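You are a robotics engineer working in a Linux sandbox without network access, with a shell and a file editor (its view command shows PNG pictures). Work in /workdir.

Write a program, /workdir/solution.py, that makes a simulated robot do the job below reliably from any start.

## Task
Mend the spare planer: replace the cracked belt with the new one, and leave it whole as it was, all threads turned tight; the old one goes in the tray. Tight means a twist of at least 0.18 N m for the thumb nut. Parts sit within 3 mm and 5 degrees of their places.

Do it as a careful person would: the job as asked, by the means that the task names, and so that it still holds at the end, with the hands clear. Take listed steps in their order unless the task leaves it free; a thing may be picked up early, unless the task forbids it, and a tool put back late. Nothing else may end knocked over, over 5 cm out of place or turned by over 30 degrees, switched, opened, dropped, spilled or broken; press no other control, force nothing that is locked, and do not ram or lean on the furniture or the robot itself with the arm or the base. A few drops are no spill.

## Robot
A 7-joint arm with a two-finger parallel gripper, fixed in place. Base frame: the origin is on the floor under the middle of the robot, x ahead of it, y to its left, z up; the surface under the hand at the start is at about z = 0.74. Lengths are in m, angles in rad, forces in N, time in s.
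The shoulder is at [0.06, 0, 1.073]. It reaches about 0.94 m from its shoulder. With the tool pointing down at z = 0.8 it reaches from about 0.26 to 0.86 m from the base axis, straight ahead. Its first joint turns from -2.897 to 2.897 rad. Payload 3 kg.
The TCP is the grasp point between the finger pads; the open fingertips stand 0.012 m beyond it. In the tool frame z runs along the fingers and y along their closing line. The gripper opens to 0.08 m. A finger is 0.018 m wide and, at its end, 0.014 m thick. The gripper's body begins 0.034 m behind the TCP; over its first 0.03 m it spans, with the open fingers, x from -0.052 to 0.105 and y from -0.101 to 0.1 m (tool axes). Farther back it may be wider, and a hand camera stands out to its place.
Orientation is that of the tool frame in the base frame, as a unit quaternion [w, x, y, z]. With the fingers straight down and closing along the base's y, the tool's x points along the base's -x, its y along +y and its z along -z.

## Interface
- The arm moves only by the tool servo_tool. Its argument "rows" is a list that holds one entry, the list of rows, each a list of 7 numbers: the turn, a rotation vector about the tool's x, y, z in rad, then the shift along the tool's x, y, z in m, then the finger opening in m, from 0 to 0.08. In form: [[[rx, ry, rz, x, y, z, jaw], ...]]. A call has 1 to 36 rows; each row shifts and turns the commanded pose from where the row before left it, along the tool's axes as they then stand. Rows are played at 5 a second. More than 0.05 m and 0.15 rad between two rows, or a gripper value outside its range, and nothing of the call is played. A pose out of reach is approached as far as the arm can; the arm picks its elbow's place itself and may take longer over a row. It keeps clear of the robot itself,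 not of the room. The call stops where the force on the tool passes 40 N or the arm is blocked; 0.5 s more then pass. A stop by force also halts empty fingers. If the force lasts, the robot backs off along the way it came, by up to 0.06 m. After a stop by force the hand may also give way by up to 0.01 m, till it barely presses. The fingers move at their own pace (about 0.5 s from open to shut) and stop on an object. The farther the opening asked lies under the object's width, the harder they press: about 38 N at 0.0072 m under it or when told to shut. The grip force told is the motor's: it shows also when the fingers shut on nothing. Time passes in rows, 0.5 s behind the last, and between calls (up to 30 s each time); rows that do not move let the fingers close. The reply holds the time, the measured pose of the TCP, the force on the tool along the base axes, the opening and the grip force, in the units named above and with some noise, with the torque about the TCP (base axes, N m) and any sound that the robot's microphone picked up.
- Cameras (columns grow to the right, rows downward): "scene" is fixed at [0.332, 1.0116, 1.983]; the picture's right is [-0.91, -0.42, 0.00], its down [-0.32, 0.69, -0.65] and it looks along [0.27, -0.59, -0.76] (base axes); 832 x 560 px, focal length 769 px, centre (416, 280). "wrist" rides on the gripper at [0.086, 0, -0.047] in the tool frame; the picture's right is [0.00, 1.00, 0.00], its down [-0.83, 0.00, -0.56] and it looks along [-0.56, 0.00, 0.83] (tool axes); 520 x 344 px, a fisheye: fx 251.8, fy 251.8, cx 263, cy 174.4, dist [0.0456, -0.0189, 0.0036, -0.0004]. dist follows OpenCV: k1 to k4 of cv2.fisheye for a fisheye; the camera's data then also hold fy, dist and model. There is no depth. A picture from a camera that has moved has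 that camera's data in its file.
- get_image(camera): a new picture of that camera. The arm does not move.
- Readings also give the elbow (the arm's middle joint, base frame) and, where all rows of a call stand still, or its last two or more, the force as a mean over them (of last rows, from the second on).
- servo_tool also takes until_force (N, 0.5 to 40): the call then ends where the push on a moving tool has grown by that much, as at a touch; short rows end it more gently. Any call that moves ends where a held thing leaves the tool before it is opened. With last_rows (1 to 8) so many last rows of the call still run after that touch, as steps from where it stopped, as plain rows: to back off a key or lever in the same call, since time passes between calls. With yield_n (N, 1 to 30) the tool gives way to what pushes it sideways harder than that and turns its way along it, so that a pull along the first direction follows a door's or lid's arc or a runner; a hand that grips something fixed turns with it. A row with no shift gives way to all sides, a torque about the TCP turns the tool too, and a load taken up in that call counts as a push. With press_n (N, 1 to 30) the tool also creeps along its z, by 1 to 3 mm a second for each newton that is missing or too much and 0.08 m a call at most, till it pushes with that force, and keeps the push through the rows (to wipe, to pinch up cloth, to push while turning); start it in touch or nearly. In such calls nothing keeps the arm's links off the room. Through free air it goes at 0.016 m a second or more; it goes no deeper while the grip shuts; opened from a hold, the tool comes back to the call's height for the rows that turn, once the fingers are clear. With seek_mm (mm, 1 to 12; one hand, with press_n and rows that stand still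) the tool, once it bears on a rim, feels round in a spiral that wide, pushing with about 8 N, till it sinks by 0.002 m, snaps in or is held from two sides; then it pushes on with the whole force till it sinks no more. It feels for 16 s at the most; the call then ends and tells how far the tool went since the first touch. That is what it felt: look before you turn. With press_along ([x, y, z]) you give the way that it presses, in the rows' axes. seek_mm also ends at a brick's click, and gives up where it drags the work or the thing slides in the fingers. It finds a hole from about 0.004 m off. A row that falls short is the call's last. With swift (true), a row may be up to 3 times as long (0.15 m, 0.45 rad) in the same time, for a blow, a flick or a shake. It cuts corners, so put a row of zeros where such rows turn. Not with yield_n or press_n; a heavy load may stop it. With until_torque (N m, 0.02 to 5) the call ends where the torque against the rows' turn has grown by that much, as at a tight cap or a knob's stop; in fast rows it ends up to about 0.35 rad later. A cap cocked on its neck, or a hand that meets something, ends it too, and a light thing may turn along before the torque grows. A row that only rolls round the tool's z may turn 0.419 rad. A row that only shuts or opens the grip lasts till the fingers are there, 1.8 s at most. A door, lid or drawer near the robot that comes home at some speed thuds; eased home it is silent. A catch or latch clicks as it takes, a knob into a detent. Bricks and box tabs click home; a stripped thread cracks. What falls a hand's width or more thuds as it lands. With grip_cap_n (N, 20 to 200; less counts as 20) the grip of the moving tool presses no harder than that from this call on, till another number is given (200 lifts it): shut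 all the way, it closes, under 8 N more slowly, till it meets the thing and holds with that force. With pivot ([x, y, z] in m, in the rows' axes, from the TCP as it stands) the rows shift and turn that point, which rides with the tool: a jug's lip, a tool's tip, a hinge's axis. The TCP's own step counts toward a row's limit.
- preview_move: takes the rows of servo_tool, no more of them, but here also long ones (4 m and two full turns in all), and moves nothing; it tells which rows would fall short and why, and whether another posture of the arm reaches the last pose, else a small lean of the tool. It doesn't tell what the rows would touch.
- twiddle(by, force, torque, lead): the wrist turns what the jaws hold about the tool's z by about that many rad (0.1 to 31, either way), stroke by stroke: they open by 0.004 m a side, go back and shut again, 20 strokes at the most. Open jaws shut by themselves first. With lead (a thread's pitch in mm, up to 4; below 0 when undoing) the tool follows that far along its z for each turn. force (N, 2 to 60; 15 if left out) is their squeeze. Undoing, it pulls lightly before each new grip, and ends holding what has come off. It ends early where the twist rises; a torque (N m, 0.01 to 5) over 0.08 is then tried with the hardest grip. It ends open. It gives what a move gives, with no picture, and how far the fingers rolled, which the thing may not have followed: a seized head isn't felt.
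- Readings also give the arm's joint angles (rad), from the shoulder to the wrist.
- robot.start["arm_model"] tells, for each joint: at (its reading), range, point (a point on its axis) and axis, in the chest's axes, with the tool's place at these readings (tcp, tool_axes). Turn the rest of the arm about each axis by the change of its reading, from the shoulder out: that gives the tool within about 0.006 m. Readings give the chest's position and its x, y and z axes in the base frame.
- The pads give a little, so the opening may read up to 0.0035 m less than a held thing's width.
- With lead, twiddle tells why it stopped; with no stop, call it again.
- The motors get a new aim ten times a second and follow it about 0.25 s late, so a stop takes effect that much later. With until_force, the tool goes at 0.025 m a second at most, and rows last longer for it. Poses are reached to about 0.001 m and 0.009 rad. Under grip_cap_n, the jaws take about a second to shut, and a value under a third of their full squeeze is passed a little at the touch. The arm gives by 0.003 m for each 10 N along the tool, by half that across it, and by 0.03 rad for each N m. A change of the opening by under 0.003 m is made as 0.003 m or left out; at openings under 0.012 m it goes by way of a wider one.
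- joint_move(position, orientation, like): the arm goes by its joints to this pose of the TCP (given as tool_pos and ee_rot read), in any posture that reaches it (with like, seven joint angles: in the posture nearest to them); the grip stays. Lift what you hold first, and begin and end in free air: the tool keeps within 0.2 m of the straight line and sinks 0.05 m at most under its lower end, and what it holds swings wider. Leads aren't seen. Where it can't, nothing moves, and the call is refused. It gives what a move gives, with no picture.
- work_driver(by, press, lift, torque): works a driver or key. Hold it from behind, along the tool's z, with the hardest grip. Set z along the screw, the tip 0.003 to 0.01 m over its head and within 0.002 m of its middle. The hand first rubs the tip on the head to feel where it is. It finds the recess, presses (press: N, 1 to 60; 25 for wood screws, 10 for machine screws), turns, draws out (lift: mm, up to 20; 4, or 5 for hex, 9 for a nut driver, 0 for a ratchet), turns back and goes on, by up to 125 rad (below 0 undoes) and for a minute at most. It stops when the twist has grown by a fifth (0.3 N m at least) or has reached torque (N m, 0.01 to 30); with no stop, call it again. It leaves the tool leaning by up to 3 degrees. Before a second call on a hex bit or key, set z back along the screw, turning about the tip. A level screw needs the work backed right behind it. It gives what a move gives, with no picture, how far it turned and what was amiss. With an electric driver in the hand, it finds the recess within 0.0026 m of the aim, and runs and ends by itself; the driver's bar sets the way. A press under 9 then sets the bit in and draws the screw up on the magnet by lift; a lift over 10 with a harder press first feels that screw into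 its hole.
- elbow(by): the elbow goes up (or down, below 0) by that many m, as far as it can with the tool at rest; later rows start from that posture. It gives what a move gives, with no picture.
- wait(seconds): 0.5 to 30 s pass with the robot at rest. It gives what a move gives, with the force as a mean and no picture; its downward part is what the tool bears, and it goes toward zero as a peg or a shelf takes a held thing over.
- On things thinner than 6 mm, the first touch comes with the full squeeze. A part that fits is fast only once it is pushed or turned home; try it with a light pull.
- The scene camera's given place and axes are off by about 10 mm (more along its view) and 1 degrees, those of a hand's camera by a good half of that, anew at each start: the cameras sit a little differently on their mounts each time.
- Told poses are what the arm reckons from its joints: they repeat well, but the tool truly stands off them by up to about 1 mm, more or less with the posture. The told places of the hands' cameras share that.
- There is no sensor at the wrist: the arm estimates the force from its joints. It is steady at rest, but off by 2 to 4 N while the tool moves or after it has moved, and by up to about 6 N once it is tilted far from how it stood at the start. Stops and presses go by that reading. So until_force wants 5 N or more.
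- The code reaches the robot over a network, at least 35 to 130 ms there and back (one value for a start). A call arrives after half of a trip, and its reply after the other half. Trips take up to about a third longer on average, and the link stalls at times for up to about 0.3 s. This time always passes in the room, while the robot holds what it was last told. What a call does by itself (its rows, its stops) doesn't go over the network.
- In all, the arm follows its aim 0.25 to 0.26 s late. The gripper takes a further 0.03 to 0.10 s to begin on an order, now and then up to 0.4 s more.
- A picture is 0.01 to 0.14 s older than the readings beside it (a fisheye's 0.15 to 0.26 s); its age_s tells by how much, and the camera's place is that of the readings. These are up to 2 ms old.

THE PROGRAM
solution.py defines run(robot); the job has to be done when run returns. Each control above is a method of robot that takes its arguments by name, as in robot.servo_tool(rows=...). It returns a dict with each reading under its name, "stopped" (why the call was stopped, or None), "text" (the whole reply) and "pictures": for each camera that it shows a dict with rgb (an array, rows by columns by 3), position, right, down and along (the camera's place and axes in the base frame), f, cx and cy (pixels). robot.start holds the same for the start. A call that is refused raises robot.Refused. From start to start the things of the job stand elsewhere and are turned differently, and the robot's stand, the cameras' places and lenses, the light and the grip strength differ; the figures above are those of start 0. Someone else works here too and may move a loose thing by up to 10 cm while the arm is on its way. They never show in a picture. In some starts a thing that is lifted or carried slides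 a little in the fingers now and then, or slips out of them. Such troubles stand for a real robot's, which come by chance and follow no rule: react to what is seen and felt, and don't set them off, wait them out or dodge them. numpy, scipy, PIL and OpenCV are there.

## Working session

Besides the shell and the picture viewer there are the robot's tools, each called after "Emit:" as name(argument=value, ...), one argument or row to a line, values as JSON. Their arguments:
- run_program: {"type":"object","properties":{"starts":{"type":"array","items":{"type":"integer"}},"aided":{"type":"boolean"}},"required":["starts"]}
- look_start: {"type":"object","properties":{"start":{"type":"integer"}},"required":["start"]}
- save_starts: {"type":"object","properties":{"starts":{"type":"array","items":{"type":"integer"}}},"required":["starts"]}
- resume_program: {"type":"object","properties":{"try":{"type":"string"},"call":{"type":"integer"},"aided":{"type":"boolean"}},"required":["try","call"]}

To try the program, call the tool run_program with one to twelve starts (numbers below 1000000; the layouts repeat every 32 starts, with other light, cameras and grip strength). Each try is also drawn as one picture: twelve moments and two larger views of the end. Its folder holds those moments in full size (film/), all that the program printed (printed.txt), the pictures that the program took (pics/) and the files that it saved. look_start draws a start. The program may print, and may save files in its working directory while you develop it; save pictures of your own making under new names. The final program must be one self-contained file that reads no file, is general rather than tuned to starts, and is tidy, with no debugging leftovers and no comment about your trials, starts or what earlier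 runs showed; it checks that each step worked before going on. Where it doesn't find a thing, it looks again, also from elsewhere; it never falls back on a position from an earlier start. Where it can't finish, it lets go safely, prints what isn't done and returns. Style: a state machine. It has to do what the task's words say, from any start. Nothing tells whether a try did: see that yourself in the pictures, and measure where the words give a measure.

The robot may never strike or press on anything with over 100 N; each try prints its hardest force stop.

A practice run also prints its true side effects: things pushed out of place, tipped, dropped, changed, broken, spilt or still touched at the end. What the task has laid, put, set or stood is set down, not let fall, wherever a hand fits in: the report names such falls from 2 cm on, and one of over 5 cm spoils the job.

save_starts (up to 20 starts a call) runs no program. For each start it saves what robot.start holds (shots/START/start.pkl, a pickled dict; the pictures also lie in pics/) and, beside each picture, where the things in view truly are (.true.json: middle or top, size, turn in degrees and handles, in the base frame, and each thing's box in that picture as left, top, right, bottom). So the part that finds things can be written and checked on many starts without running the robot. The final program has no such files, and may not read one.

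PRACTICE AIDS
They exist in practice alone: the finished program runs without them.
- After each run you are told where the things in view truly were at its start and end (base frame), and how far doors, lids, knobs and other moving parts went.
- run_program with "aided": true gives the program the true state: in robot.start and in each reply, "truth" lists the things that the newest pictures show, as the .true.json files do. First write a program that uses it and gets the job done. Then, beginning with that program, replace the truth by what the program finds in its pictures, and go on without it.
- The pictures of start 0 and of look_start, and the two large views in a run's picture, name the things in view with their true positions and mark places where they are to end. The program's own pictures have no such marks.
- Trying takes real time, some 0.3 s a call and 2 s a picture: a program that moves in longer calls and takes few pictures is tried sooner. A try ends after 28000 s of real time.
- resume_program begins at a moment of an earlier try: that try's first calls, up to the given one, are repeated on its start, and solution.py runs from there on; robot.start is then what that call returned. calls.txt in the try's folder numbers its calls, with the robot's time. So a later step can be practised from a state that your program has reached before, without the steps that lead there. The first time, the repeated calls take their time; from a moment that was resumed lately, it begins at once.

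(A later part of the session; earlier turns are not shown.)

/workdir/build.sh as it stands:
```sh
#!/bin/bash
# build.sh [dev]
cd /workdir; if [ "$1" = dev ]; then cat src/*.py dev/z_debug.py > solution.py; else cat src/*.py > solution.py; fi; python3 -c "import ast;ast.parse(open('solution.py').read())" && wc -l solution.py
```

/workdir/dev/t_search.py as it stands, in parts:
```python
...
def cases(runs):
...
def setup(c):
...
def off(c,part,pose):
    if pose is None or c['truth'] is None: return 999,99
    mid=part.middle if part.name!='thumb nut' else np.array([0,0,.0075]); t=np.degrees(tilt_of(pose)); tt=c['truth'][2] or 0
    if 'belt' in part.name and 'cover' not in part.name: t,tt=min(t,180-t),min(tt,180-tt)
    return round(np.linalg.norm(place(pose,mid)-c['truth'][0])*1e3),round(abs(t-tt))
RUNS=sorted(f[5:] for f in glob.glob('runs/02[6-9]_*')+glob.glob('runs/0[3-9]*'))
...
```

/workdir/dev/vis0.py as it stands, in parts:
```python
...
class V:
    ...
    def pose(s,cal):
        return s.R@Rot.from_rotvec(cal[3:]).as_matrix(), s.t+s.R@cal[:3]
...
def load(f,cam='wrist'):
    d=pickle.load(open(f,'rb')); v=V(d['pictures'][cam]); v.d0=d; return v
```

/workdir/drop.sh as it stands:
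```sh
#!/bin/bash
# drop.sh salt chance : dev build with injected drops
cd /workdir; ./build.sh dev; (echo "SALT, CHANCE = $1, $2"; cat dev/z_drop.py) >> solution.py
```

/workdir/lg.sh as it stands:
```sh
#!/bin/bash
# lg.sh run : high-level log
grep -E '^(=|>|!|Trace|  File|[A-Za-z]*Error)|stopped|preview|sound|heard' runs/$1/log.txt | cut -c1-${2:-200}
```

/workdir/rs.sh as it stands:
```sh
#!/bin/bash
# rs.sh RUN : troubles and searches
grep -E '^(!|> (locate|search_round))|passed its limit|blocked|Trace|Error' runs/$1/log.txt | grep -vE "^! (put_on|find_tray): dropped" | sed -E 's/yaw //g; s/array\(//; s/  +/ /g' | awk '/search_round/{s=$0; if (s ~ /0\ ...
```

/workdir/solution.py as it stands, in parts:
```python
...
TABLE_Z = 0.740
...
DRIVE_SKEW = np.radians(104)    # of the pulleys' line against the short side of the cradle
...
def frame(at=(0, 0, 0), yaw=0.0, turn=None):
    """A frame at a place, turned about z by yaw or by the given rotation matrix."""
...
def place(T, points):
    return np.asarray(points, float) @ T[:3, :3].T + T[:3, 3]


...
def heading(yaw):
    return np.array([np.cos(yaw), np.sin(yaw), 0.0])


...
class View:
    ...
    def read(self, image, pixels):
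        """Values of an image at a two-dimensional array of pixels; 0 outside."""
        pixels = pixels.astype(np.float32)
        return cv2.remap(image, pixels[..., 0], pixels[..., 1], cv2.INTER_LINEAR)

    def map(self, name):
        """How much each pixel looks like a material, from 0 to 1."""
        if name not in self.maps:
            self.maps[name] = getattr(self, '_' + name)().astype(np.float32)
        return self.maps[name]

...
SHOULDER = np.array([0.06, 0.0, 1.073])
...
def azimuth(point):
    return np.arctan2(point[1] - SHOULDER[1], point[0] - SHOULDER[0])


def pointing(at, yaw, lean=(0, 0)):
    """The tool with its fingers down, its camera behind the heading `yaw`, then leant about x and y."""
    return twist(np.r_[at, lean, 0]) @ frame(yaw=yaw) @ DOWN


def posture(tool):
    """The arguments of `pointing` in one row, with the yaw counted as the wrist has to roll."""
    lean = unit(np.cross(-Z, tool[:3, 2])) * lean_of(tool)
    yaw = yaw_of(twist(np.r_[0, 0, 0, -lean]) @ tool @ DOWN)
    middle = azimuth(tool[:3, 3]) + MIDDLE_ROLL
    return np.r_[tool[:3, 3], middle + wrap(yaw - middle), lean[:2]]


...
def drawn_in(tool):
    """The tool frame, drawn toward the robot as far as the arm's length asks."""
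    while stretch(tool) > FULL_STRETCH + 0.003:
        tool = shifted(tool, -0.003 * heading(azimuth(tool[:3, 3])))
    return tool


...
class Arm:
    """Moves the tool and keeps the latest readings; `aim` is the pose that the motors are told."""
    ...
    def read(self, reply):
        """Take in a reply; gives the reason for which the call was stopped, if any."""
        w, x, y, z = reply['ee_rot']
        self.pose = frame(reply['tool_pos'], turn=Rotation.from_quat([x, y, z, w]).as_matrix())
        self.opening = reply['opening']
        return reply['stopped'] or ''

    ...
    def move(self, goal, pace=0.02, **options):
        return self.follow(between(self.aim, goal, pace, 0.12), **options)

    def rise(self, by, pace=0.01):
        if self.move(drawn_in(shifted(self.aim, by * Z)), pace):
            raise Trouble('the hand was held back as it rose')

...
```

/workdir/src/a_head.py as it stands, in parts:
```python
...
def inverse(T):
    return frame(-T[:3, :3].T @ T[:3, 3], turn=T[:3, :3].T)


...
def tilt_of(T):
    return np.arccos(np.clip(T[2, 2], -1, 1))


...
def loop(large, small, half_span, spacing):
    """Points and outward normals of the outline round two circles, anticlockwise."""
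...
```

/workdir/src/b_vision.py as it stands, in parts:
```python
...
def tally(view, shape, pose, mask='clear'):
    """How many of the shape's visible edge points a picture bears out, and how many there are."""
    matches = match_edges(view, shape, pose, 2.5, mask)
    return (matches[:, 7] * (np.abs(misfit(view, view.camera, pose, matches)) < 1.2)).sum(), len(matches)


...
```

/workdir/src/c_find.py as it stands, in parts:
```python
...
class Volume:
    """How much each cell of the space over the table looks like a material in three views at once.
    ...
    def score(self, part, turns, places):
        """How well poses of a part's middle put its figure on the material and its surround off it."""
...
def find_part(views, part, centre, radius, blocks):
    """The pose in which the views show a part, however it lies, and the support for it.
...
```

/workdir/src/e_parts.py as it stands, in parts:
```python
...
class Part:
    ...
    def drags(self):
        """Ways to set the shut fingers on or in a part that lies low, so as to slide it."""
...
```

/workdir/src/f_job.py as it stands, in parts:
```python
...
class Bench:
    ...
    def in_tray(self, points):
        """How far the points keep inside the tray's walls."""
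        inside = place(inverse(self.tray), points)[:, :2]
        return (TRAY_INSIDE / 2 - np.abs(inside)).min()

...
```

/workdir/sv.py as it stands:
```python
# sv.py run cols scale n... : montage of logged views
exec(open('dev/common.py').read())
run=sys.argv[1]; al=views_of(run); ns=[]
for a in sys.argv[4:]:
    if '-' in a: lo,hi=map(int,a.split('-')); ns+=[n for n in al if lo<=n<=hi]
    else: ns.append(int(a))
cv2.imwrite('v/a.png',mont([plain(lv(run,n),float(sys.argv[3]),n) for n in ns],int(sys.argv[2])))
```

```bash
cd /workdir
echo == 12; ./lg.sh 028_start12 170 | sed -n '/lift_cover/,$p' | head -42; echo == 4;  ./rs.sh 028_start4 | head -50
```

```text
== 12
=== lift_cover (call 86, cpu 11)
> choose ('[693.0 -120.4 915.0 yaw 104.0 lean [ 0. -0.]]', 0.558, 5.658283046373863e-06)
> review_drive ('[692.1 -117.6 896.0 yaw 103.9 tilt 0.0]', 0.83)
> review ('belt cover', '[692.1 -117.6 896.0 yaw 103.9 tilt 0.0]', 0.83, 'TRUTH off [-1 -1  0] tilt 0 in cradle [  2  -2 168]')
=== park_cover (call 96, cpu 11)
> choose ('[524.0 -247.5 759.0 yaw -0.1 lean [ 0. -0.]]', 0.451, '')
  #98 servo 7  t=306.7 p=[0.629, -0.1682, 0.9717] F=[0.7, 2.2, -0.6] w=0.0562 heard: thud
! DROP belt cover at [-51. -40. 213.]
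  #99 servo 4  t=308.1 p=[0.6293, -0.1691, 1.012] F=[-0.1, 0.9, 0.0] w=0.0562 heard: thud
=== lift_cover (call 99, cpu 11)
> search_round ('belt cover', 117, array([-63., -51.]), '[690.9 -450.5 775.9 yaw -173.8 tilt 167.6]', 0.46)
> search_round ('belt cover', 135, array([40.,  0.]), '[898.8 151.7 795.1 yaw -105.5 tilt 86.9]', 0.46)
> search_round ('belt cover', 144, array([-180.,    0.]), None, 0.0)
> search_round ('belt cover', 162, array([-200., -260.]), '[644.6 -407.2 796.2 yaw 91.0 tilt 110.3]', 0.43)
> search_round ('belt cover', 171, array([   0., -300.]), None, 0.0)
> search_round ('belt cover', 189, array([ 180., -200.]), '[689.2 -436.4 801.8 yaw 2.2 tilt 66.4]', 0.49)
> search_round ('belt cover', 207, array([180., 140.]), '[899.4 288.4 763.5 yaw -100.0 tilt 122.6]', 0.46)
> search_round ('belt cover', 216, array([-200.,  260.]), None, 0.0)
> search_round ('belt cover', 234, array([ 20., 280.]), '[895.6 194.8 779.9 yaw -101.5 tilt 10.5]', 0.39)
! search_round: the arm was stopped on its way: it falls short
! locate: the arm was stopped on its way: it falls short
=== lift_cover (call 236, cpu 45)
> search_round ('belt cover', 254, array([-63., -51.]), '[712.9 -477.7 743.0 yaw 11.5 tilt 35.0]', 0.38)
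> search_round ('belt cover', 272, array([40.,  0.]), '[912.1 159.7 767.4 yaw -98.8 tilt 76.9]', 0.45)
> search_round ('belt cover', 281, array([-180.,    0.]), None, 0.0)
> search_round ('belt cover', 299, array([-200., -260.]), '[716.6 -438.8 771.7 yaw -175.4 tilt 44.9]', 0.55)
> search_round ('belt cover', 317, array([   0., -300.]), '[783.2 -407.1 751.0 yaw 102.1 tilt 29.0]', 0.76)
> locate ('belt cover', '[783.2 -407.1 751.0 yaw 102.1 tilt 29.0]', False, 'TRUTH off [ 528 -792  738] tilt 90 in cradle [-431  499 -716]')
=== pull_old_belt (call 317, cpu 64)
> find_tray [717.9 -410.0 740.0 yaw 1.9 tilt 0.0]
> choose ('[702.1 -96.6 915.5 yaw -71.8 lean [ 0. -0.]]', 0.564, 5.658518477912234e-06)
> review_drive ('[692.3 -117.5 896.0 yaw 104.0 tilt 0.0]', 0.84)
> review ('cracked belt', '[692.3 -117.5 901.0 yaw 104.0 tilt 0.0]', 0.84, 'TRUTH off [-1  0  0] tilt 0 in cradle [  2  -3 167]')
=== scrap_old_belt (call 330, cpu 64)
  #331 preview would fall short: row 2 (row 2: joint 1, 2 at its end (1 is at the shoulder); short by 0.069 m and 0.244 rad; another posture of the arm reaches the last p
  #332 preview would fall short: row 3 (row 3: joint 1, 2 at its end (1 is at the shoulder); short by 0.066 m and 0.314 rad; another posture of the arm reaches the last p
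  #333 preview would fall short: row 3 (row 3: joint 1, 2 at its end (1 is at the shoulder); short by 0.065 m and 0.262 rad; another posture of the arm reaches the last p
  #334 preview would fall short: row 3 (row 3: joint 1, 2 at its end (1 is at the shoulder); short by 0.064 m and 0.349 rad; another posture of the arm reaches the last p
  #335 preview would fall short: row 3 (row 3: joint 1, 2 at its end (1 is at the shoulder); short by 0.067 m and 0.279 rad; another posture of the arm reaches the last p
  #336 preview would fall short: row 3 (row 3: joint 1, 2 at its end (1 is at the shoulder); short by 0.046 m and 0.262 rad; another posture of the arm reaches the last p
  #337 preview would fall short: row 2 (row 2: joint 1, 2 at its end (1 is at the shoulder); short by 0.068 m and 0.209 rad; another posture of the arm reaches the last p
  #338 preview would fall short: row 4 (row 4: joint 1, 2 at its end (1 is at the shoulder); short by 0.061 m and 0.401 rad; another posture of the arm reaches the last p
== 4
> locate ('new belt', '[tilt 0.0]', False, 'TRUTH off [-2 0 0] tilt 0 in cradle [ 9 195 6]')
! DROP thumb nut at [-40. -2. 213.]
> search_round ('thumb nut', 83, [-54., -3.]), None, 0.0)
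> search_round ('thumb nut', 92, [40., 0.]), None, 0.0)
> locate ('thumb nut', '[tilt 180.0]', False, 'no truth')
! DROP belt cover at [-102. -81. 176.]
> search_round ('belt cover', 141, [-115., -91.]), '[tilt 179.7]', 0.77)
> locate ('belt cover', '[tilt 180.0]', False, 'no truth')
! DROP cracked belt at [-118. -55. 159.]
> locate ('cracked belt', '[tilt 0.0]', False, 'no truth')
> locate ('cracked belt', '[tilt 0.0]', False, 'no truth')
> locate ('cracked belt', '[tilt 0.0]', False, 'no truth')
> locate ('cracked belt', '[tilt 0.0]', False, 'no truth')
> locate ('cracked belt', '[tilt 0.0]', False, 'no truth')
> locate ('cracked belt', '[tilt 0.0]', False, 'no truth')
> locate ('cracked belt', '[tilt 0.0]', False, 'no truth')
> locate ('cracked belt', '[tilt 0.0]', False, 'no truth')
> locate ('cracked belt', '[tilt 0.0]', False, 'no truth')
> locate ('cracked belt', '[tilt 0.0]', False, 'no truth')
> locate ('cracked belt', '[tilt 0.0]', False, 'no truth')
> locate ('new belt', '[tilt 0.0]', False, 'no truth')
! DROP new belt at [-156. 135. 121.]
> locate ('new belt', '[tilt 0.0]', False, 'no truth')
> locate ('new belt', '[tilt 0.0]', False, 'no truth')
> search_round ('belt cover', 639, [-162., -130.]), '[tilt 179.7]', 0.75)
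> locate ('belt cover', '[tilt 180.0]', False, 'no truth')
> search_round ('belt cover', 678, [-167., -129.]), '[tilt 179.3]', 0.73)
> locate ('belt cover', '[tilt 180.0]', False, 'no truth')
! choose: there is no way for the hand to get there
> search_round ('belt cover', 705, [-181., -80.]), '[tilt 179.8]', 0.76)
> locate ('belt cover', '[tilt 180.0]', False, 'no truth')
 #725 servo 6 {'until_force': 6} t=1264.1 p=[0.6168, 0.241, 0.8337] F=[-0.8, -0.9, -1.7] w=0.0524 the forearm leant on something, up to 51 N hardest p
 #727 servo 5 t=1265.9 p=[0.6156, 0.2384, 0.8335] F=[0.1, -0.6, -2.3] w=0.0683 the forearm leant on something, up to 14 N hardest press of base, trunk
! choose: there is no way for the hand to get there
! choose: there is no way for the hand to get there
> search_round ('belt cover', 768, [-167., -133.]), None, 0.0)
> locate ('belt cover', '[tilt 14.1]', False, 'no truth')
! choose: there is no way for the hand to get there
! choose: there is no way for the hand to get there
> search_round ('belt cover', 805, [ 112., -303.]), '[tilt 18.5]', 0.75)
> locate ('belt cover', '[tilt 18.5]', False, 'no truth')
! choose: there is no way for the hand to get there
! choose: there is no way for the hand to get there
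> search_round ('belt cover', 824, [ 83., -284.]), '[tilt 164.2]', 0.67)
> locate ('belt cover', '[tilt 164.2]', False, 'no truth')
! choose: there is no way for the hand to get there
! choose: there is no way for the hand to get there
> locate ('belt cover', '[tilt 163.7]', False, 'no truth')
! choose: there is no way for the hand to get there
! choose: there is no way for the hand to get there
```

```bash
cd /workdir && ls runs/028_start12 | grep -v view_ | head -20; sed -n 230,238p runs/028_start12/calls.txt | cut -c1-200; grep -E "^  #23[3-6] " runs/028_start12/log.txt | cut -c1-330; echo; sed -n '/=== take_cover/,$p' runs/028_start4/log.txt | grep -vE " pic |search_round" | sed -n '/#6[4-9][0-9]/,/#730/p' | grep -E "^(>|!)|until|leant|grip_cap" | cut -c1-220 | head -50
```

```text
calls.txt
film
film.png
log.txt
pics
printed.txt
solution.py
state_0000_survey.pkl
state_0057_unscrew_nut.pkl
state_0071_park_nut.pkl
state_0086_lift_cover.pkl
state_0096_park_cover.pkl
state_0099_lift_cover.pkl
state_0236_lift_cover.pkl
state_0317_pull_old_belt.pkl
state_0330_scrap_old_belt.pkl
state_0361_pull_old_belt.pkl
state_0374_scrap_old_belt.pkl
state_0405_pull_old_belt.pkl
state_0418_scrap_old_belt.pkl
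230 507.2 s wait
231 507.3 s get_image
232 510.3 s servo_tool
233 511.4 s wait
234 511.5 s get_image
235 520.9 s servo_tool
236 522.1 s servo_tool
237 524.9 s servo_tool
238 526.0 s wait
  #234 pic [('belt', [0.584, 0.086, 0.746], -30.0, 0), ('belt cover', [0.262, 0.382, 0.024], -75.0, 90), ('thumb nut', [0.502, -0.127, 0.747], -109.0, 0)]
  #235 servo 36  t=520.9 p=[0.6447, -0.3928, 0.942] F=[-1.0, 0.5, 0.1] w=0.0562 out of reach, approached as far as the arm can: row 31 (row 31: joint 1 at its end (1 is at the shoulder); short by 0.018 m and 0.017 rad)
  #236 servo 5  t=522.1 p=[0.6451, -0.3914, 0.9582] F=[0.8, 0.4, 1.1] w=0.0562 out of reach, approached as far as the arm can: row 3 (row 3: joint 1 at its end (1 is at the shoulder); short by 0.008 m and 0.0 rad)

> review ('belt cover', '[631.4 293.1 765.0 yaw 96.0 tilt 180.0]', 0.89, 'no truth')
  #645 servo 7 {'until_force': 8} t=1151.6 p=[0.6339, 0.2688, 0.761] F=[-1.4, -1.4, -1.5] w=0.0677
  #646 servo 1 {'grip_cap_n': 20} t=1153.2 p=[0.6339, 0.2688, 0.761] F=[-1.6, -1.4, -1.5] w=0.0517
  #647 servo 1 {'grip_cap_n': 22} t=1154.0 p=[0.6339, 0.2688, 0.761] F=[-1.4, -1.5, -1.5] w=0.0517
> choose ('[605.9 265.3 824.2 yaw 195.9 lean [ 19.2 -67.3]]', 0.44, '')
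> inspect ('belt cover', 'tool on part', '[-25.0 0.0 4.4 yaw 182.6 lean [   0.1 -149.3]]', 'part', '[606.5 267.0 840.1 yaw 29.0 tilt 79.6]', 0.82)
> choose ('[607.7 265.8 824.8 yaw 198.5 lean [ 19.2 -67.3]]', 0.442, '')
  #657 servo 6 {'until_force': 6} t=1166.7 p=[0.608, 0.2659, 0.825] F=[1.5, -0.7, 0.9] w=0.0517
> locate ('belt cover', '[614.1 330.2 765.0 yaw -33.4 tilt 180.0]', False, 'no truth')
! choose: there is no way for the hand to get there
> choose ('[582.3 351.1 760.0 yaw 45.0 lean [ 0. -0.]]', 0.552, 1.0)
> review ('belt cover', '[614.1 330.2 765.0 yaw -33.4 tilt 180.0]', 0.67, 'no truth')
  #684 servo 7 {'until_force': 8} t=1208.1 p=[0.5826, 0.3513, 0.7598] F=[0.7, -0.5, -0.8] w=0.0
  #685 servo 6 {'until_force': 14} t=1210.9 p=[0.546, 0.3131, 0.7598] F=[-1.2, -1.2, -0.4] w=0.0
> locate ('belt cover', '[592.7 311.3 765.0 yaw -12.0 tilt 180.0]', False, 'no truth')
> choose ('[553.6 319.6 761.7 yaw 168.0 lean [-10.2 -47.9]]', 0.453, 23.725405854706818)
> review ('belt cover', '[593.1 311.0 765.0 yaw -12.0 tilt 180.0]', 0.93, 'no truth')
  #711 servo 8 {'until_force': 8} t=1249.1 p=[0.5539, 0.3194, 0.7616] F=[2.0, -1.3, -0.2] w=0.068
  #712 servo 1 {'grip_cap_n': 20} t=1250.5 p=[0.5542, 0.3192, 0.7618] F=[2.0, -1.3, 0.3] w=0.0524
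  #713 servo 1 {'grip_cap_n': 22} t=1251.2 p=[0.5542, 0.3192, 0.7617] F=[1.9, -1.3, 0.3] w=0.0524
> choose ('[615.0 241.9 829.5 yaw 75.9 lean [ 67.9 -17.1]]', 0.46, '')
> inspect ('belt cover', 'tool on part', '[-40.0 0.0 3.3 yaw 360.0 lean [   0. -131.]]', 'part', '[619.7 258.2 833.1 yaw 76.0 tilt 61.0]', 0.03)
> choose ('[615.0 241.9 829.5 yaw 75.9 lean [ 67.9 -17.1]]', 0.46, '')
  #725 servo 6 {'until_force': 6} t=1264.1 p=[0.6168, 0.241, 0.8337] F=[-0.8, -0.9, -1.7] w=0.0524 the forearm leant on something, up to 51 N hardest press of base, trunk or arm so far: 48 N stops so far: 1 stopped in ro
  #726 servo 1  t=1264.9 p=[0.6171, 0.2409, 0.8336] F=[-0.9, -0.7, -2.0] w=0.0683 the forearm leant on something, up to 31 N hardest press of base, trunk or arm so far: 48 N stops so far: 1
  #727 servo 5  t=1265.9 p=[0.6156, 0.2384, 0.8335] F=[0.1, -0.6, -2.3] w=0.0683 the forearm leant on something, up to 14 N hardest press of base, trunk or arm so far: 48 N stops so far: 2 stopped in row 3: the arm was b
```

```bash
cd /workdir && sed -n '/DROP cracked/,/=== scrap/p' runs/028_start4/log.txt | grep -E "^(> (choose|locate)|!)|until" | cut -c1-190 | head -32
```

```text
! DROP cracked belt at [-118.  -55.  159.]
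> locate ('cracked belt', '[604.8 357.1 740.0 yaw 140.7 tilt 0.0]', False, 'no truth')
> choose ('[576.9 362.6 757.3 yaw 65.7 lean [ 8.2 -3.7]]', 0.531, 1.1243434523027527)
  #184 servo 8 {'until_force': 8} t=448.9 p=[0.5769, 0.3623, 0.7575] F=[-0.9, -2.0, 0.5] w=0.0799
  #185 servo 14 {'until_force': 14} t=455.1 p=[0.4444, 0.3991, 0.7568] F=[0.8, -1.7, -0.8] w=0.0799
> locate ('cracked belt', '[526.8 371.1 740.0 yaw 166.7 tilt 0.0]', False, 'no truth')
> choose ('[500.5 377.3 756.0 yaw 76.7 lean [ 0. -0.]]', 0.504, 0.7524252890824448)
  #211 servo 8 {'until_force': 8} t=492.8 p=[0.5009, 0.3777, 0.7564] F=[-0.2, 0.2, 0.2] w=0.0799
  #212 servo 5 {'until_force': 14} t=495.2 p=[0.4585, 0.3771, 0.7566] F=[-0.4, -1.2, -0.1] w=0.0799
> locate ('cracked belt', '[521.1 366.2 740.0 yaw 168.9 tilt 0.0]', False, 'no truth')
> choose ('[513.9 343.7 756.0 yaw 108.9 lean [ 0. -0.]]', 0.494, 0.7667160902006932)
  #238 servo 8 {'until_force': 8} t=531.5 p=[0.5135, 0.3437, 0.7559] F=[-0.4, 0.0, -1.4] w=0.0799
  #239 servo 5 {'until_force': 14} t=533.8 p=[0.4719, 0.344, 0.756] F=[-0.7, 0.5, -0.8] w=0.0799
> locate ('cracked belt', '[517.2 361.4 740.0 yaw 166.2 tilt 0.0]', False, 'no truth')
> choose ('[509.0 339.2 756.0 yaw 106.2 lean [ 0. -0.]]', 0.487, 0.7667160902006932)
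  #265 servo 7 {'until_force': 8} t=569.1 p=[0.5089, 0.3398, 0.7563] F=[0.4, -0.9, 0.9] w=0.0799
  #266 servo 7 {'until_force': 14} t=572.4 p=[0.4455, 0.3608, 0.756] F=[0.4, -0.4, 0.7] w=0.0799
> locate ('cracked belt', '[515.8 364.5 740.0 yaw 164.9 tilt 0.0]', False, 'no truth')
> choose ('[519.3 387.9 756.0 yaw 44.9 lean [ 0. -0.]]', 0.525, 0.7667160902006932)
  #296 servo 7 {'until_force': 8} t=620.3 p=[0.5191, 0.3879, 0.7557] F=[-0.3, -1.3, 0.4] w=0.0799
  #297 servo 7 {'until_force': 14} t=623.7 p=[0.456, 0.4081, 0.756] F=[0.3, 0.1, -0.6] w=0.0799
> locate ('cracked belt', '[515.6 365.5 740.0 yaw 164.2 tilt 0.0]', False, 'no truth')
> choose ('[506.6 343.7 756.0 yaw 104.2 lean [ 0. -0.]]', 0.488, 0.7667160902006932)
  #323 servo 7 {'until_force': 8} t=660.4 p=[0.5065, 0.3439, 0.7563] F=[0.1, 0.5, -0.8] w=0.0799
  #324 servo 7 {'until_force': 14} t=663.8 p=[0.4425, 0.3643, 0.7553] F=[0.5, -2.0, 0.1] w=0.0799
> locate ('cracked belt', '[515.8 365.9 740.0 yaw 163.8 tilt 0.0]', False, 'no truth')
> choose ('[506.6 344.1 756.0 yaw 103.8 lean [ 0. -0.]]', 0.488, 0.7667160902006932)
  #350 servo 7 {'until_force': 8} t=700.8 p=[0.5062, 0.3437, 0.7553] F=[0.3, -0.4, -0.5] w=0.0799
  #351 servo 7 {'until_force': 14} t=704.3 p=[0.4422, 0.3655, 0.7556] F=[0.4, -0.1, 0.2] w=0.0799
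> locate ('cracked belt', '[515.6 366.4 740.0 yaw 163.6 tilt 0.0]', False, 'no truth')
> choose ('[506.4 344.6 756.0 yaw 103.6 lean [ 0. -0.]]', 0.489, 0.7667160902006932)
  #377 servo 7 {'until_force': 8} t=740.4 p=[0.5065, 0.3453, 0.7564] F=[1.6, -0.2, 0.5] w=0.0799
```

```bash
cd /workdir && python3 sv.py 028_start4 3 0.8 183 210 237 264 655 723
```

```text
Traceback (most recent call last):
  File "/workdir/sv.py", line 7, in <module>
    cv2.imwrite('v/a.png',mont([plain(lv(run,n),float(sys.argv[3]),n) for n in ns],int(sys.argv[2])))
                                      ~~^^^^^^^
  File "<string>", line 9, in lv
FileNotFoundError: [Errno 2] No such file or directory: 'runs/028_start4/view_0183.pkl'
```

View /workdir/v/a.png

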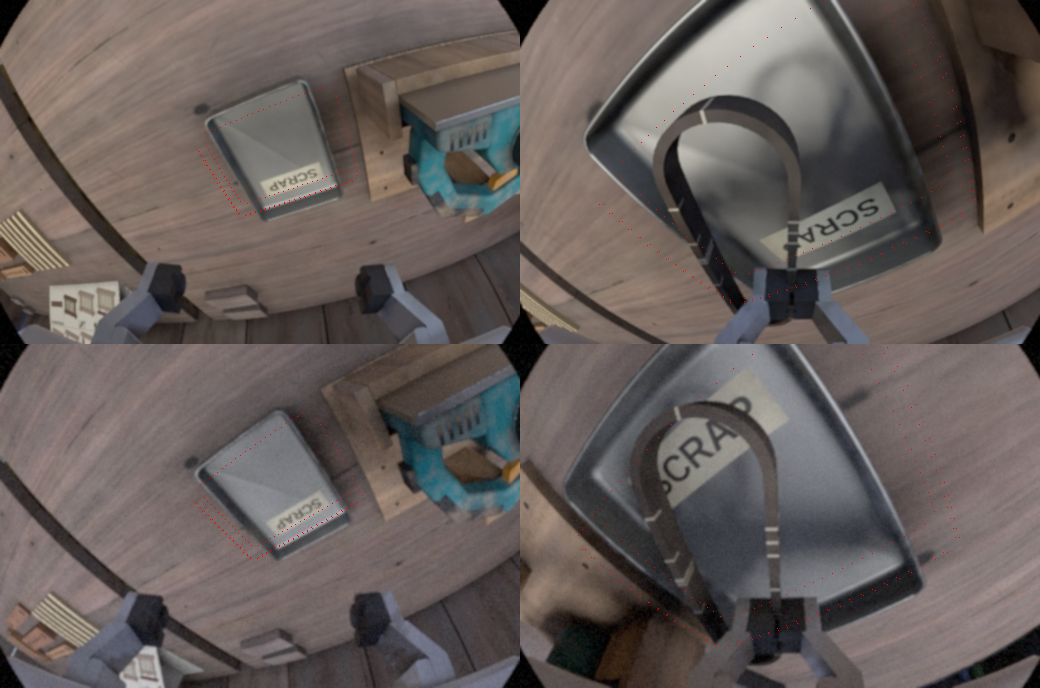

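```bash
cd /workdir && python3 sv.py 028_start4 3 0.75 180-184 207-211 234-238 261-265 653-656 721-724
```

```text
(no output)
```

View /workdir/v/a.png

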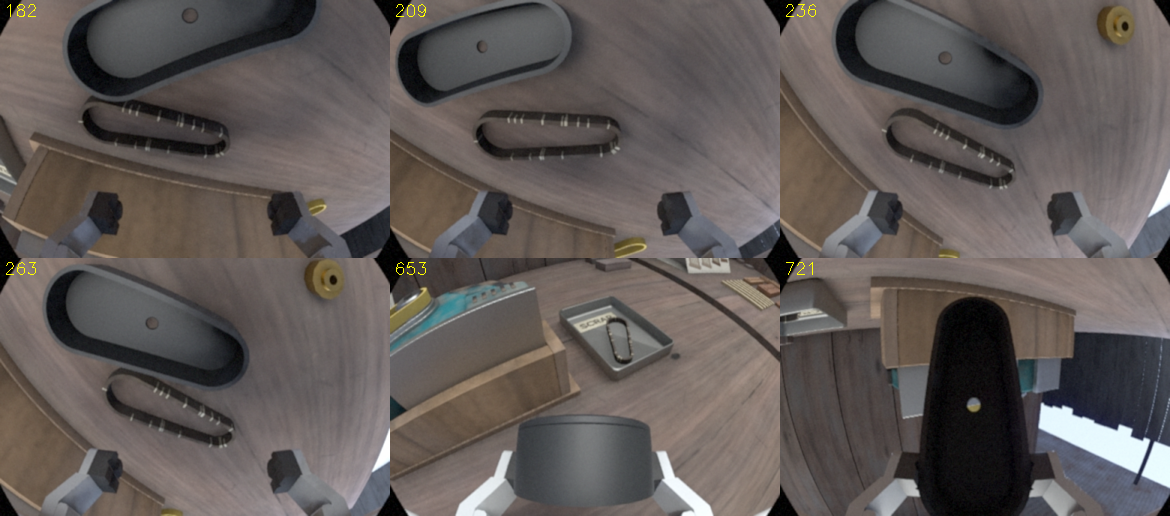

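```bash
cd /workdir && ls runs/028_start4/film | head -30; python3 - <<'EOF'
import cv2,glob
f=sorted(glob.glob('/workdir/runs/028_start4/film/*'))
import numpy as np
a=[cv2.imread(x) for x in f]; print([x.shape for x in a][:3])
EOF
grep -h "leant" runs/*/log.txt | cut -c1-140 | head
```

```text
00_0s.png
01_25s.png
02_64s.png
03_93s.png
04_270s.png
05_335s.png
06_464s.png
07_576s.png
08_713s.png
09_883s.png
10_1208s.png
11_1366s.png
[(400, 640, 3), (400, 640, 3), (400, 640, 3)]
  #731 servo 4  t=1321.5 p=[0.8355, -0.3669, 0.8099] F=[-0.3, 3.3, -0.5] w=0.0347 the forearm leant on something, up to 21 N stops so far: 1
  #732 servo 11 {'until_force': 8} t=1322.7 p=[0.8389, -0.3705, 0.8101] F=[0.7, 4.2, -0.9] w=0.0347 the forearm leant on something, up to 27
  #733 servo 1  t=1323.4 p=[0.8389, -0.3705, 0.8101] F=[0.7, 4.2, -0.9] w=0.0347 the forearm leant on something, up to 12 N stops so far: 2
  #734 servo 3  t=1324.6 p=[0.8252, -0.3694, 0.833] F=[-1.1, 3.2, -0.1] w=0.0347 the forearm leant on something, up to 12 N stops so far: 2
  #725 servo 6 {'until_force': 6} t=1264.1 p=[0.6168, 0.241, 0.8337] F=[-0.8, -0.9, -1.7] w=0.0524 the forearm leant on something, up to 51 
  #726 servo 1  t=1264.9 p=[0.6171, 0.2409, 0.8336] F=[-0.9, -0.7, -2.0] w=0.0683 the forearm leant on something, up to 31 N hardest press o
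  #727 servo 5  t=1265.9 p=[0.6156, 0.2384, 0.8335] F=[0.1, -0.6, -2.3] w=0.0683 the forearm leant on something, up to 14 N hardest press of
```

```bash
cd /workdir && grep -l leant runs/*/log.txt; grep -B12 -m1 leant runs/027_start1/log.txt | grep -E "choose|locate" | cut -c1-160; python3 - <<'EOF'
import cv2,numpy as np
a=[cv2.imread(f'/workdir/runs/028_start4/film/{n}.png') for n in ('10_1208s','11_1366s')]
cv2.imwrite('/workdir/v/a.png',np.hstack(a))
EOF
python3 - <<'EOF'
import pickle,numpy as np
s=pickle.load(open('/workdir/shots/0/start.pkl','rb')); print([k for k in s]); print(s['arm_model'])
EOF
```

```text
runs/028_start11/log.txt
runs/028_start4/log.txt
['stopped', 'text', 'time_s', 'tool_pos', 'ee_rot', 'force', 'ft_torque', 'opening', 'finger_force', 'joint angles', 'elbow', 'chest position', 'chest axes', 'pictures', 'arm_model']
{'at': [-0.52011, -0.49375, -0.21014, 2.29301, -0.10105, 1.33448, -0.68068], 'range': [[-2.86234, 2.86234], [-1.72788, 1.72788], [-2.86234, 2.86234], [0.10472, 3.03687], [-2.86234, 2.86234], [-0.57596, 3.12414], [-3.64774, 2.07694]], 'point': [[0.06, 0.0, 0.0], [0.06, 0.0, 0.0], [-0.07, 0.0744, 0.2783], [-0.0169, 0.0242, 0.3165], [0.2826, -0.2297, 0.3063], [0.2826, -0.2297, 0.3063], [0.351, -0.2851, 0.1993]], 'axis': [[0.0, 0.0, 1.0], [0.497, 0.8677, 0.0], [-0.4113, 0.2356, 0.8805], [0.6455, 0.7573, 0.0989], [0.7547, -0.6128, -0.2343], [0.6305, 0.7762, 0.0009], [0.0005, 0.0007, -1.0]], 'slides': [False, False, False, False, False, False, False], 'tcp': [0.351, -0.2851, 0.0993], 'tool_axes': [[-1.0, 0.0015, -0.0005], [0.0015, 1.0, 0.0007], [0.0005, 0.0007, -1.0]]}
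```

View /workdir/v/a.png

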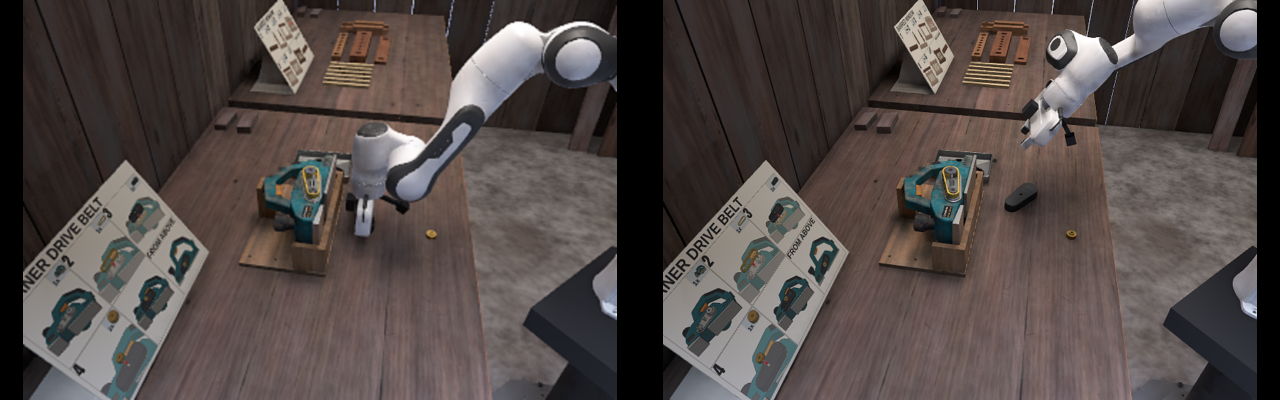

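```bash
cd /workdir && sed -n '/#727 /,/#790 /p' runs/028_start4/log.txt | grep -vE "preview" | cut -c1-130 | grep -vE "^  #.* servo" | head -24; echo; grep -B22 -m1 leant runs/028_start11/log.txt | grep -E "choose|locate" | cut -c1-160; ./rs.sh 028_start11 | sed -n 4,12p; python3 sv.py 028_start4 3 0.75 728-768
```

```text
=== take_cover (call 728, cpu 122)
! choose: there is no way for the hand to get there
! choose: there is no way for the hand to get there
=== take_cover (call 759, cpu 122)
  #761 wait  {'seconds': 0.5} t=1273.2 p=[0.6185, 0.2362, 0.9228] F=[-1.1, -0.8, -0.7] w=0.0683 hardest press of base, trunk or ar
  #762 pic 
  #764 wait  {'seconds': 0.5} t=1275.4 p=[0.6138, 0.2375, 0.9249] F=[-0.2, 0.2, -1.5] w=0.0683 hardest press of base, trunk or arm
  #765 pic 
  #767 wait  {'seconds': 0.5} t=1277.7 p=[0.6109, 0.243, 0.9257] F=[-0.4, -1.5, -1.6] w=0.0683 hardest press of base, trunk or arm
  #768 pic 
> search_round ('belt cover', 768, array([-167., -133.]), None, 0.0)
  #770 wait  {'seconds': 0.5} t=1281.6 p=[0.611, 0.2412, 0.927] F=[0.6, -1.3, -1.9] w=0.0683 hardest press of base, trunk or arm s
  #771 pic 
  #773 wait  {'seconds': 0.5} t=1283.7 p=[0.6104, 0.2371, 0.9276] F=[-0.9, -1.7, -1.0] w=0.0683 hardest press of base, trunk or ar
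  #774 pic 
  #776 wait  {'seconds': 0.5} t=1285.8 p=[0.6112, 0.2362, 0.9273] F=[0.0, -1.9, -1.5] w=0.0683 hardest press of base, trunk or arm
  #777 pic 
  #779 wait  {'seconds': 0.5} t=1289.5 p=[0.6124, 0.2366, 0.9264] F=[-0.3, -1.2, -1.9] w=0.0683 hardest press of base, trunk or ar
  #780 pic 
  #782 wait  {'seconds': 0.5} t=1291.3 p=[0.6139, 0.237, 0.9263] F=[0.5, 0.1, -2.1] w=0.0683 hardest press of base, trunk or arm s
  #783 pic 
  #785 wait  {'seconds': 0.5} t=1293.2 p=[0.6176, 0.2388, 0.9253] F=[-0.1, 0.2, -1.7] w=0.0683 hardest press of base, trunk or arm
  #786 pic 
> search_round ('belt cover', 786, array([-200., -260.]), '[934.5 348.0 739.7 yaw 147.2 tilt 14.1]', 0.84)

> locate ('cracked belt', '[853.0 -358.6 751.2 yaw -89.4 tilt 48.0]', False, 'no truth')
> choose ('[843.6 -358.4 772.5 yaw 87.1 lean [-16.9 -30.1]]', 0.696, 17.70152379521678)
> choose ('[848.4 -365.5 771.7 yaw 88.6 lean [ -8.9 -30.4]]', 0.707, 17.652038973119936)
> locate ('belt cover', '[tilt 180.0]', False, 'TRUTH off [0 0 1] tilt 180 in cradle [-127 -26 12]')
! DROP cracked belt at [-105. -49. 176.]
> search_round ('cracked belt', 154, [-117., -58.]), '[tilt 6.2]', 0.4)
> search_round ('cracked belt', 172, [-180., 0.]), '[tilt 121.5]', 0.54)
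> search_round ('cracked belt', 190, [40., 0.]), '[tilt 10.7]', 0.32)
> search_round ('cracked belt', 208, [-200., -260.]), '[tilt 21.6]', 0.34)
> search_round ('cracked belt', 226, [ 0., -300.]), '[tilt 43.8]', 0.6)
> search_round ('cracked belt', 244, [ 180., -200.]), '[tilt 22.8]', 0.35)
> search_round ('cracked belt', 262, [-200., 260.]), '[tilt 179.8]', 0.51)
```

View /workdir/v/a.png

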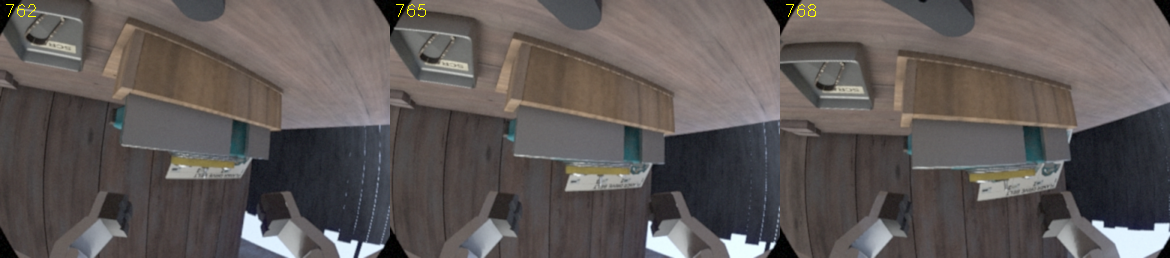

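```bash
cd /workdir && grep -E "^  #(72[2-9]|76[03]|769) " runs/028_start4/log.txt | cut -c1-420 | sed 's/hardest press of base, trunk or arm so far: 48 N//'; grep -A3 -m1 leant runs/028_start11/log.txt | cut -c1-330 | head -2; grep -hoE "(out of reach|keeps clear|itself)[^0-9]{0,60}[0-9]* \(row [0-9]+: [^;]{0,60}" runs/02[2-8]*/log.txt | sed -E 's/row [0-9]+//g' | sort | uniq -c | sort -rn | head
```

```text
  #723 servo 1  t=1261.0 p=[0.6157, 0.2422, 0.8697] F=[-0.3, -0.4, -1.8] w=0.0524
  #724 servo 3  t=1262.2 p=[0.615, 0.2418, 0.8497] F=[0.3, -0.5, -0.7] w=0.0524
  #725 servo 6 {'until_force': 6} t=1264.1 p=[0.6168, 0.241, 0.8337] F=[-0.8, -0.9, -1.7] w=0.0524 the forearm leant on something, up to 51 N  stops so far: 1 stopped in row 6: the arm was blocked (forearm on something outside); the commanded pose is now the measured one
  #726 servo 1  t=1264.9 p=[0.6171, 0.2409, 0.8336] F=[-0.9, -0.7, -2.0] w=0.0683 the forearm leant on something, up to 31 N  stops so far: 1
  #727 servo 5  t=1265.9 p=[0.6156, 0.2384, 0.8335] F=[0.1, -0.6, -2.3] w=0.0683 the forearm leant on something, up to 14 N  stops so far: 2 stopped in row 3: the arm was blocked (forearm on something outside); the commanded pose is now the measured one
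  #728 servo 5  t=1267.4 p=[0.6154, 0.2388, 0.8732] F=[-1.5, -1.7, -2.2] w=0.0683  stops so far: 2
  #729 preview would fall short: row 2, 3 (row 2: joint 5, 6 at its end (1 is at the shoulder); short by 0.009 m and 0.628 rad; another posture of the arm reaches the last pose)
  #760 servo 12  t=1272.1 p=[0.6183, 0.2365, 0.9231] F=[-1.4, -0.4, -0.6] w=0.0683 out of reach, approached as far as the arm can: row 5 (row 5: joint 5, 6 at its end (1 is at the shoulder); short by 0.004 m and 0.105 rad)  stops so far: 2
  #763 servo 13  t=1274.4 p=[0.6139, 0.2374, 0.925] F=[-0.3, 0.3, -1.4] w=0.0683 out of reach, approached as far as the arm can: row 3 (row 3: joint 5, 6 at its end (1 is at the shoulder); short by 0.003 m and 0.122 rad)  stops so far: 2
  #769 servo 9  t=1280.6 p=[0.6108, 0.2415, 0.9271] F=[0.1, -1.4, -1.8] w=0.0683 out of reach, approached as far as the arm can: row 2 (row 2: joint 5, 6 at its end (1 is at the shoulder); short by 0.017 m and 0.087 rad)  stops so far: 2
  #731 servo 4  t=1321.5 p=[0.8355, -0.3669, 0.8099] F=[-0.3, 3.3, -0.5] w=0.0347 the forearm leant on something, up to 21 N stops so far: 1 stopped in row 4: the arm was blocked; the commanded pose is now the measured one
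  #732 servo 11 {'until_force': 8} t=1322.7 p=[0.8389, -0.3705, 0.8101] F=[0.7, 4.2, -0.9] w=0.0347 the forearm leant on something, up to 27 N stops so far: 2 stopped in row 4: the arm was blocked (forearm on something outside); the commanded pose is now the measured one
     42 out of reach, approached as far as the arm can:  (: joint 1 at its end (1 is at the shoulder)
     25 out of reach, approached as far as the arm can:  (: joint 6, 7 at its end (1 is at the shoulder)
      8 out of reach, approached as far as the arm can:  (: joint 5, 6 at its end (1 is at the shoulder)
      6 out of reach, approached as far as the arm can:  (: joint 5, 6, 7 at its end (1 is at the shoulder)
      4 out of reach, approached as far as the arm can:  (: the arm would meet the robot's body
      2 out of reach, approached as far as the arm can:  (: joint 6 at its end (1 is at the shoulder)
      2 out of reach, approached as far as the arm can:  (: joint 5 at its end (1 is at the shoulder)
```

```bash
cd /workdir && grep -c "out of reach" runs/02[2-8]*/log.txt | grep -v ":0" | tr '\n' ' '; cat src/*.py > solution.py; cat >> solution.py <<'EOF'

def run(robot):
    def show(tag, r): print(tag, np.round(r['joint angles'], 2), 'elbow', np.round(r['elbow'], 2), 'p', np.round(r['tool_pos'], 3), 't', r['time_s'], r['stopped'], [l[:150] for l in r['text'].split('\n') if 'reach' in l or 'lean' in l or 'elbow ' in l])
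    show('start', robot.start)
    arm = Arm(robot)
    arm.rise(0.1)
    show('risen', robot.wait(seconds=.5))
    r = robot.elbow(by=0.3); show('elbow', r); arm.read(r); arm.aim = arm.pose
    az = azimuth(arm.pose[:3, 3])
    home = pointing(np.r_[SHOULDER[:2], 1.15] + 0.42 * heading(az), az)
    x, y, z, w = Rotation.from_matrix(home[:3, :3]).as_quat()
    try:
        r = robot.joint_move(position=[*map(float, home[:3, 3])], orientation=[float(v) for v in (w, x, y, z)], like=[float(az), -0.3, 0, 2.2, 0, 1.4, 0]); show('joint', r); arm.read(r); arm.aim = arm.pose
    except robot.Refused as e: print('refused', e)
    C = frame([.6921, -.1176, TABLE_Z], np.radians(103.9) - DRIVE_SKEW)
    for spot in [(-.06, -.05), (.04, 0), (-.18, 0), (-.2, -.26), (0, -.3), (.18, -.2), (.18, .14), (-.2, .26), (.02, .28)]:
        point = place(C, [*spot, 0.15 * (spot == (.04, 0))])
        turns = np.radians([-75, 0, 75]) * (1 if posture(arm.aim)[3] < azimuth(point) else -1)
        for turn in turns:
            yaw = azimuth(point) + turn
            arm.move(drawn_in(pointing(np.r_[point[:2], 1.06] - 0.04 * heading(yaw), yaw)), 0.035)
            r = robot.wait(seconds=.5)
        show(f'{spot} az {azimuth(point):.2f}', r)
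EOF
```

```text
runs/022_start30/log.txt:7 runs/025_start15/log.txt:2 runs/028_start10/log.txt:2 runs/028_start11/log.txt:9 runs/028_start12/log.txt:30 runs/028_start4/log.txt:39 
```

Emit:
resume_program(
  try="028_start12",
  call=234,
)

```text
start 12: the program ran to its end; ended at 621 s after 58 calls; force stops 0; side effects: service cover on the floor; picture: runs/029_start12/film.png
truly, at the start (base frame, m): belt middle [0.584, 0.086, 0.746], turned -30.0 degrees; belt cover middle [0.694, -0.12, 0.908], turned -76.0 degrees; thumb nut middle [0.693, -0.117, 0.928], turned -90.0 degrees; service scrap top [0.718, -0.41, 0.744], turned -88.0 degrees
truly, at the end (base frame, m): belt middle [0.584, 0.086, 0.746], turned -30.0 degrees; thumb nut middle [0.502, -0.127, 0.747], turned -109.0 degrees; leaflet middle [0.987, 0.178, 0.873], turned -102.0 degrees; spare planer middle [0.742, -0.135, 0.846], turned -90.0 degrees
start [-2.54 -1.42  1.82  0.72  1.28  1.52 -1.6 ] elbow [0.36 0.11 1.1 ] p [0.842 0.151 0.899] t 511.5 None []
risen [-2.52 -1.28  1.77  0.74  1.23  1.65 -1.61] elbow [0.36 0.11 1.15] p [0.83  0.148 0.999] t 515.3 None []
elbow [-2.82 -0.96  2.85  0.79  0.24  1.42 -1.4 ] elbow [0.36 0.07 1.19] p [0.83  0.148 1.   ] t 517.5 None ['out of reach, approached as far as the arm can: row 1']
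joint [ 0.19 -0.44  0.    2.31  0.    1.26 -0.  ] elbow [ 0.   -0.01  1.39] p [0.472 0.079 1.15 ] t 523.2 None []
(-0.06, -0.05) az -0.28 [ 0.17  0.14 -0.4   1.93  0.06  1.08  1.34] elbow [ 0.18 -0.01  1.38] p [ 0.634 -0.127  1.06 ] t 534.7 None []
(0.04, 0) az -0.17 [-0.15  0.4  -0.09  1.56  0.04  1.19 -1.39] elbow [ 0.25 -0.04  1.33] p [ 0.715 -0.154  1.06 ] t 544.9 None []
(-0.18, 0) az -0.25 [-0.45 -0.26  0.27  2.38  0.08  1.02  1.33] elbow [0.07 0.02 1.4 ] p [ 0.512 -0.077  1.06 ] t 555.7 None []
(-0.2, -0.26) az -0.72 [-0.72  0.06 -0.07  2.02  0.    1.06 -1.38] elbow [ 0.13 -0.07  1.38] p [ 0.458 -0.4    1.061] t 566.7 None []
(0, -0.3) az -0.58 [-0.35  0.72 -0.3   1.06  0.2   1.39  1.27] elbow [ 0.3  -0.12  1.26] p [ 0.704 -0.379  1.06 ] t 577.3 None []
(0.18, -0.2) az -0.37 [-0.47  0.85  0.11  0.81 -0.08  1.48 -1.33] elbow [ 0.32 -0.12  1.22] p [ 0.762 -0.312  1.06 ] t 587.8 None []
(0.18, 0.14) az 0.03 [ 0.14  0.85 -0.13  0.81  0.1   1.48  1.32] elbow [0.35 0.03 1.22] p [0.828 0.058 1.06 ] t 599.0 None []
(-0.2, 0.26) az 0.32 [ 0.67 -0.31 -0.42  2.41 -0.14  1.03 -1.28] elbow [ 0.06 -0.04  1.4 ] p [0.496 0.102 1.06 ] t 610.6 None []
(0.02, 0.28) az 0.24 [ 0.97  0.49 -0.82  1.6   0.37  1.22  1.14] elbow [0.22 0.13 1.33] p [0.693 0.197 1.06 ] t 621.3 None []
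```

```bash
cd /workdir
cat > dev/t_s8.py <<'EOF'
import re
exec(open('dev/t_search.py').read().split("if __name__=='__main__':\n    name")[0])
k=0
for i,c in enumerate(cases([r for r in RUNS if r<'029'])):
    if c['was']<.55 or len(c['ns'])<6 or c['state'][1]=='survey' or c['name'] not in sys.argv[1:]: continue
    b,part,fx,pt,vs=setup(c); pose,bk=find_part(vs[:3],part,pt,.18,fx)
    if pose is None: continue
    at=place(pose,part.middle); pose,bk=find_part(vs,part,at,.08,fx)
    if bk<.55: continue
    sc=Volume(vs[3:],part.material,at,.1,fx).score(part,pose[:3,:3],place(pose,part.middle))
    cnt=[tally(v,part.shape,pose)[1] for v in vs]; p=(place(inverse(b.cradle)@pose,part.middle)*1e3).round()
    print(c['name'][-6:],c['run'][1:3]+c['run'][9:],'TRAY' if b.in_tray(place(pose,[part.middle]))>-.02 else '',off(c,part,pose)[0],f"{bk:.2f} vol {sc:.2f} tilt {np.degrees(tilt_of(pose)):.0f}",flush=True)
EOF
python3 dev/t_s8.py "belt cover" > /tmp/a.txt & python3 dev/t_s8.py "cracked belt" "thumb nut" > /tmp/b.txt; wait; sort -k3,3 /tmp/a.txt | paste - - | column -t -s $'\t'; cat /tmp/b.txt | paste - - | column -t -s $'\t'
```

```text
bash: column: command not found
bash: column: command not found
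```

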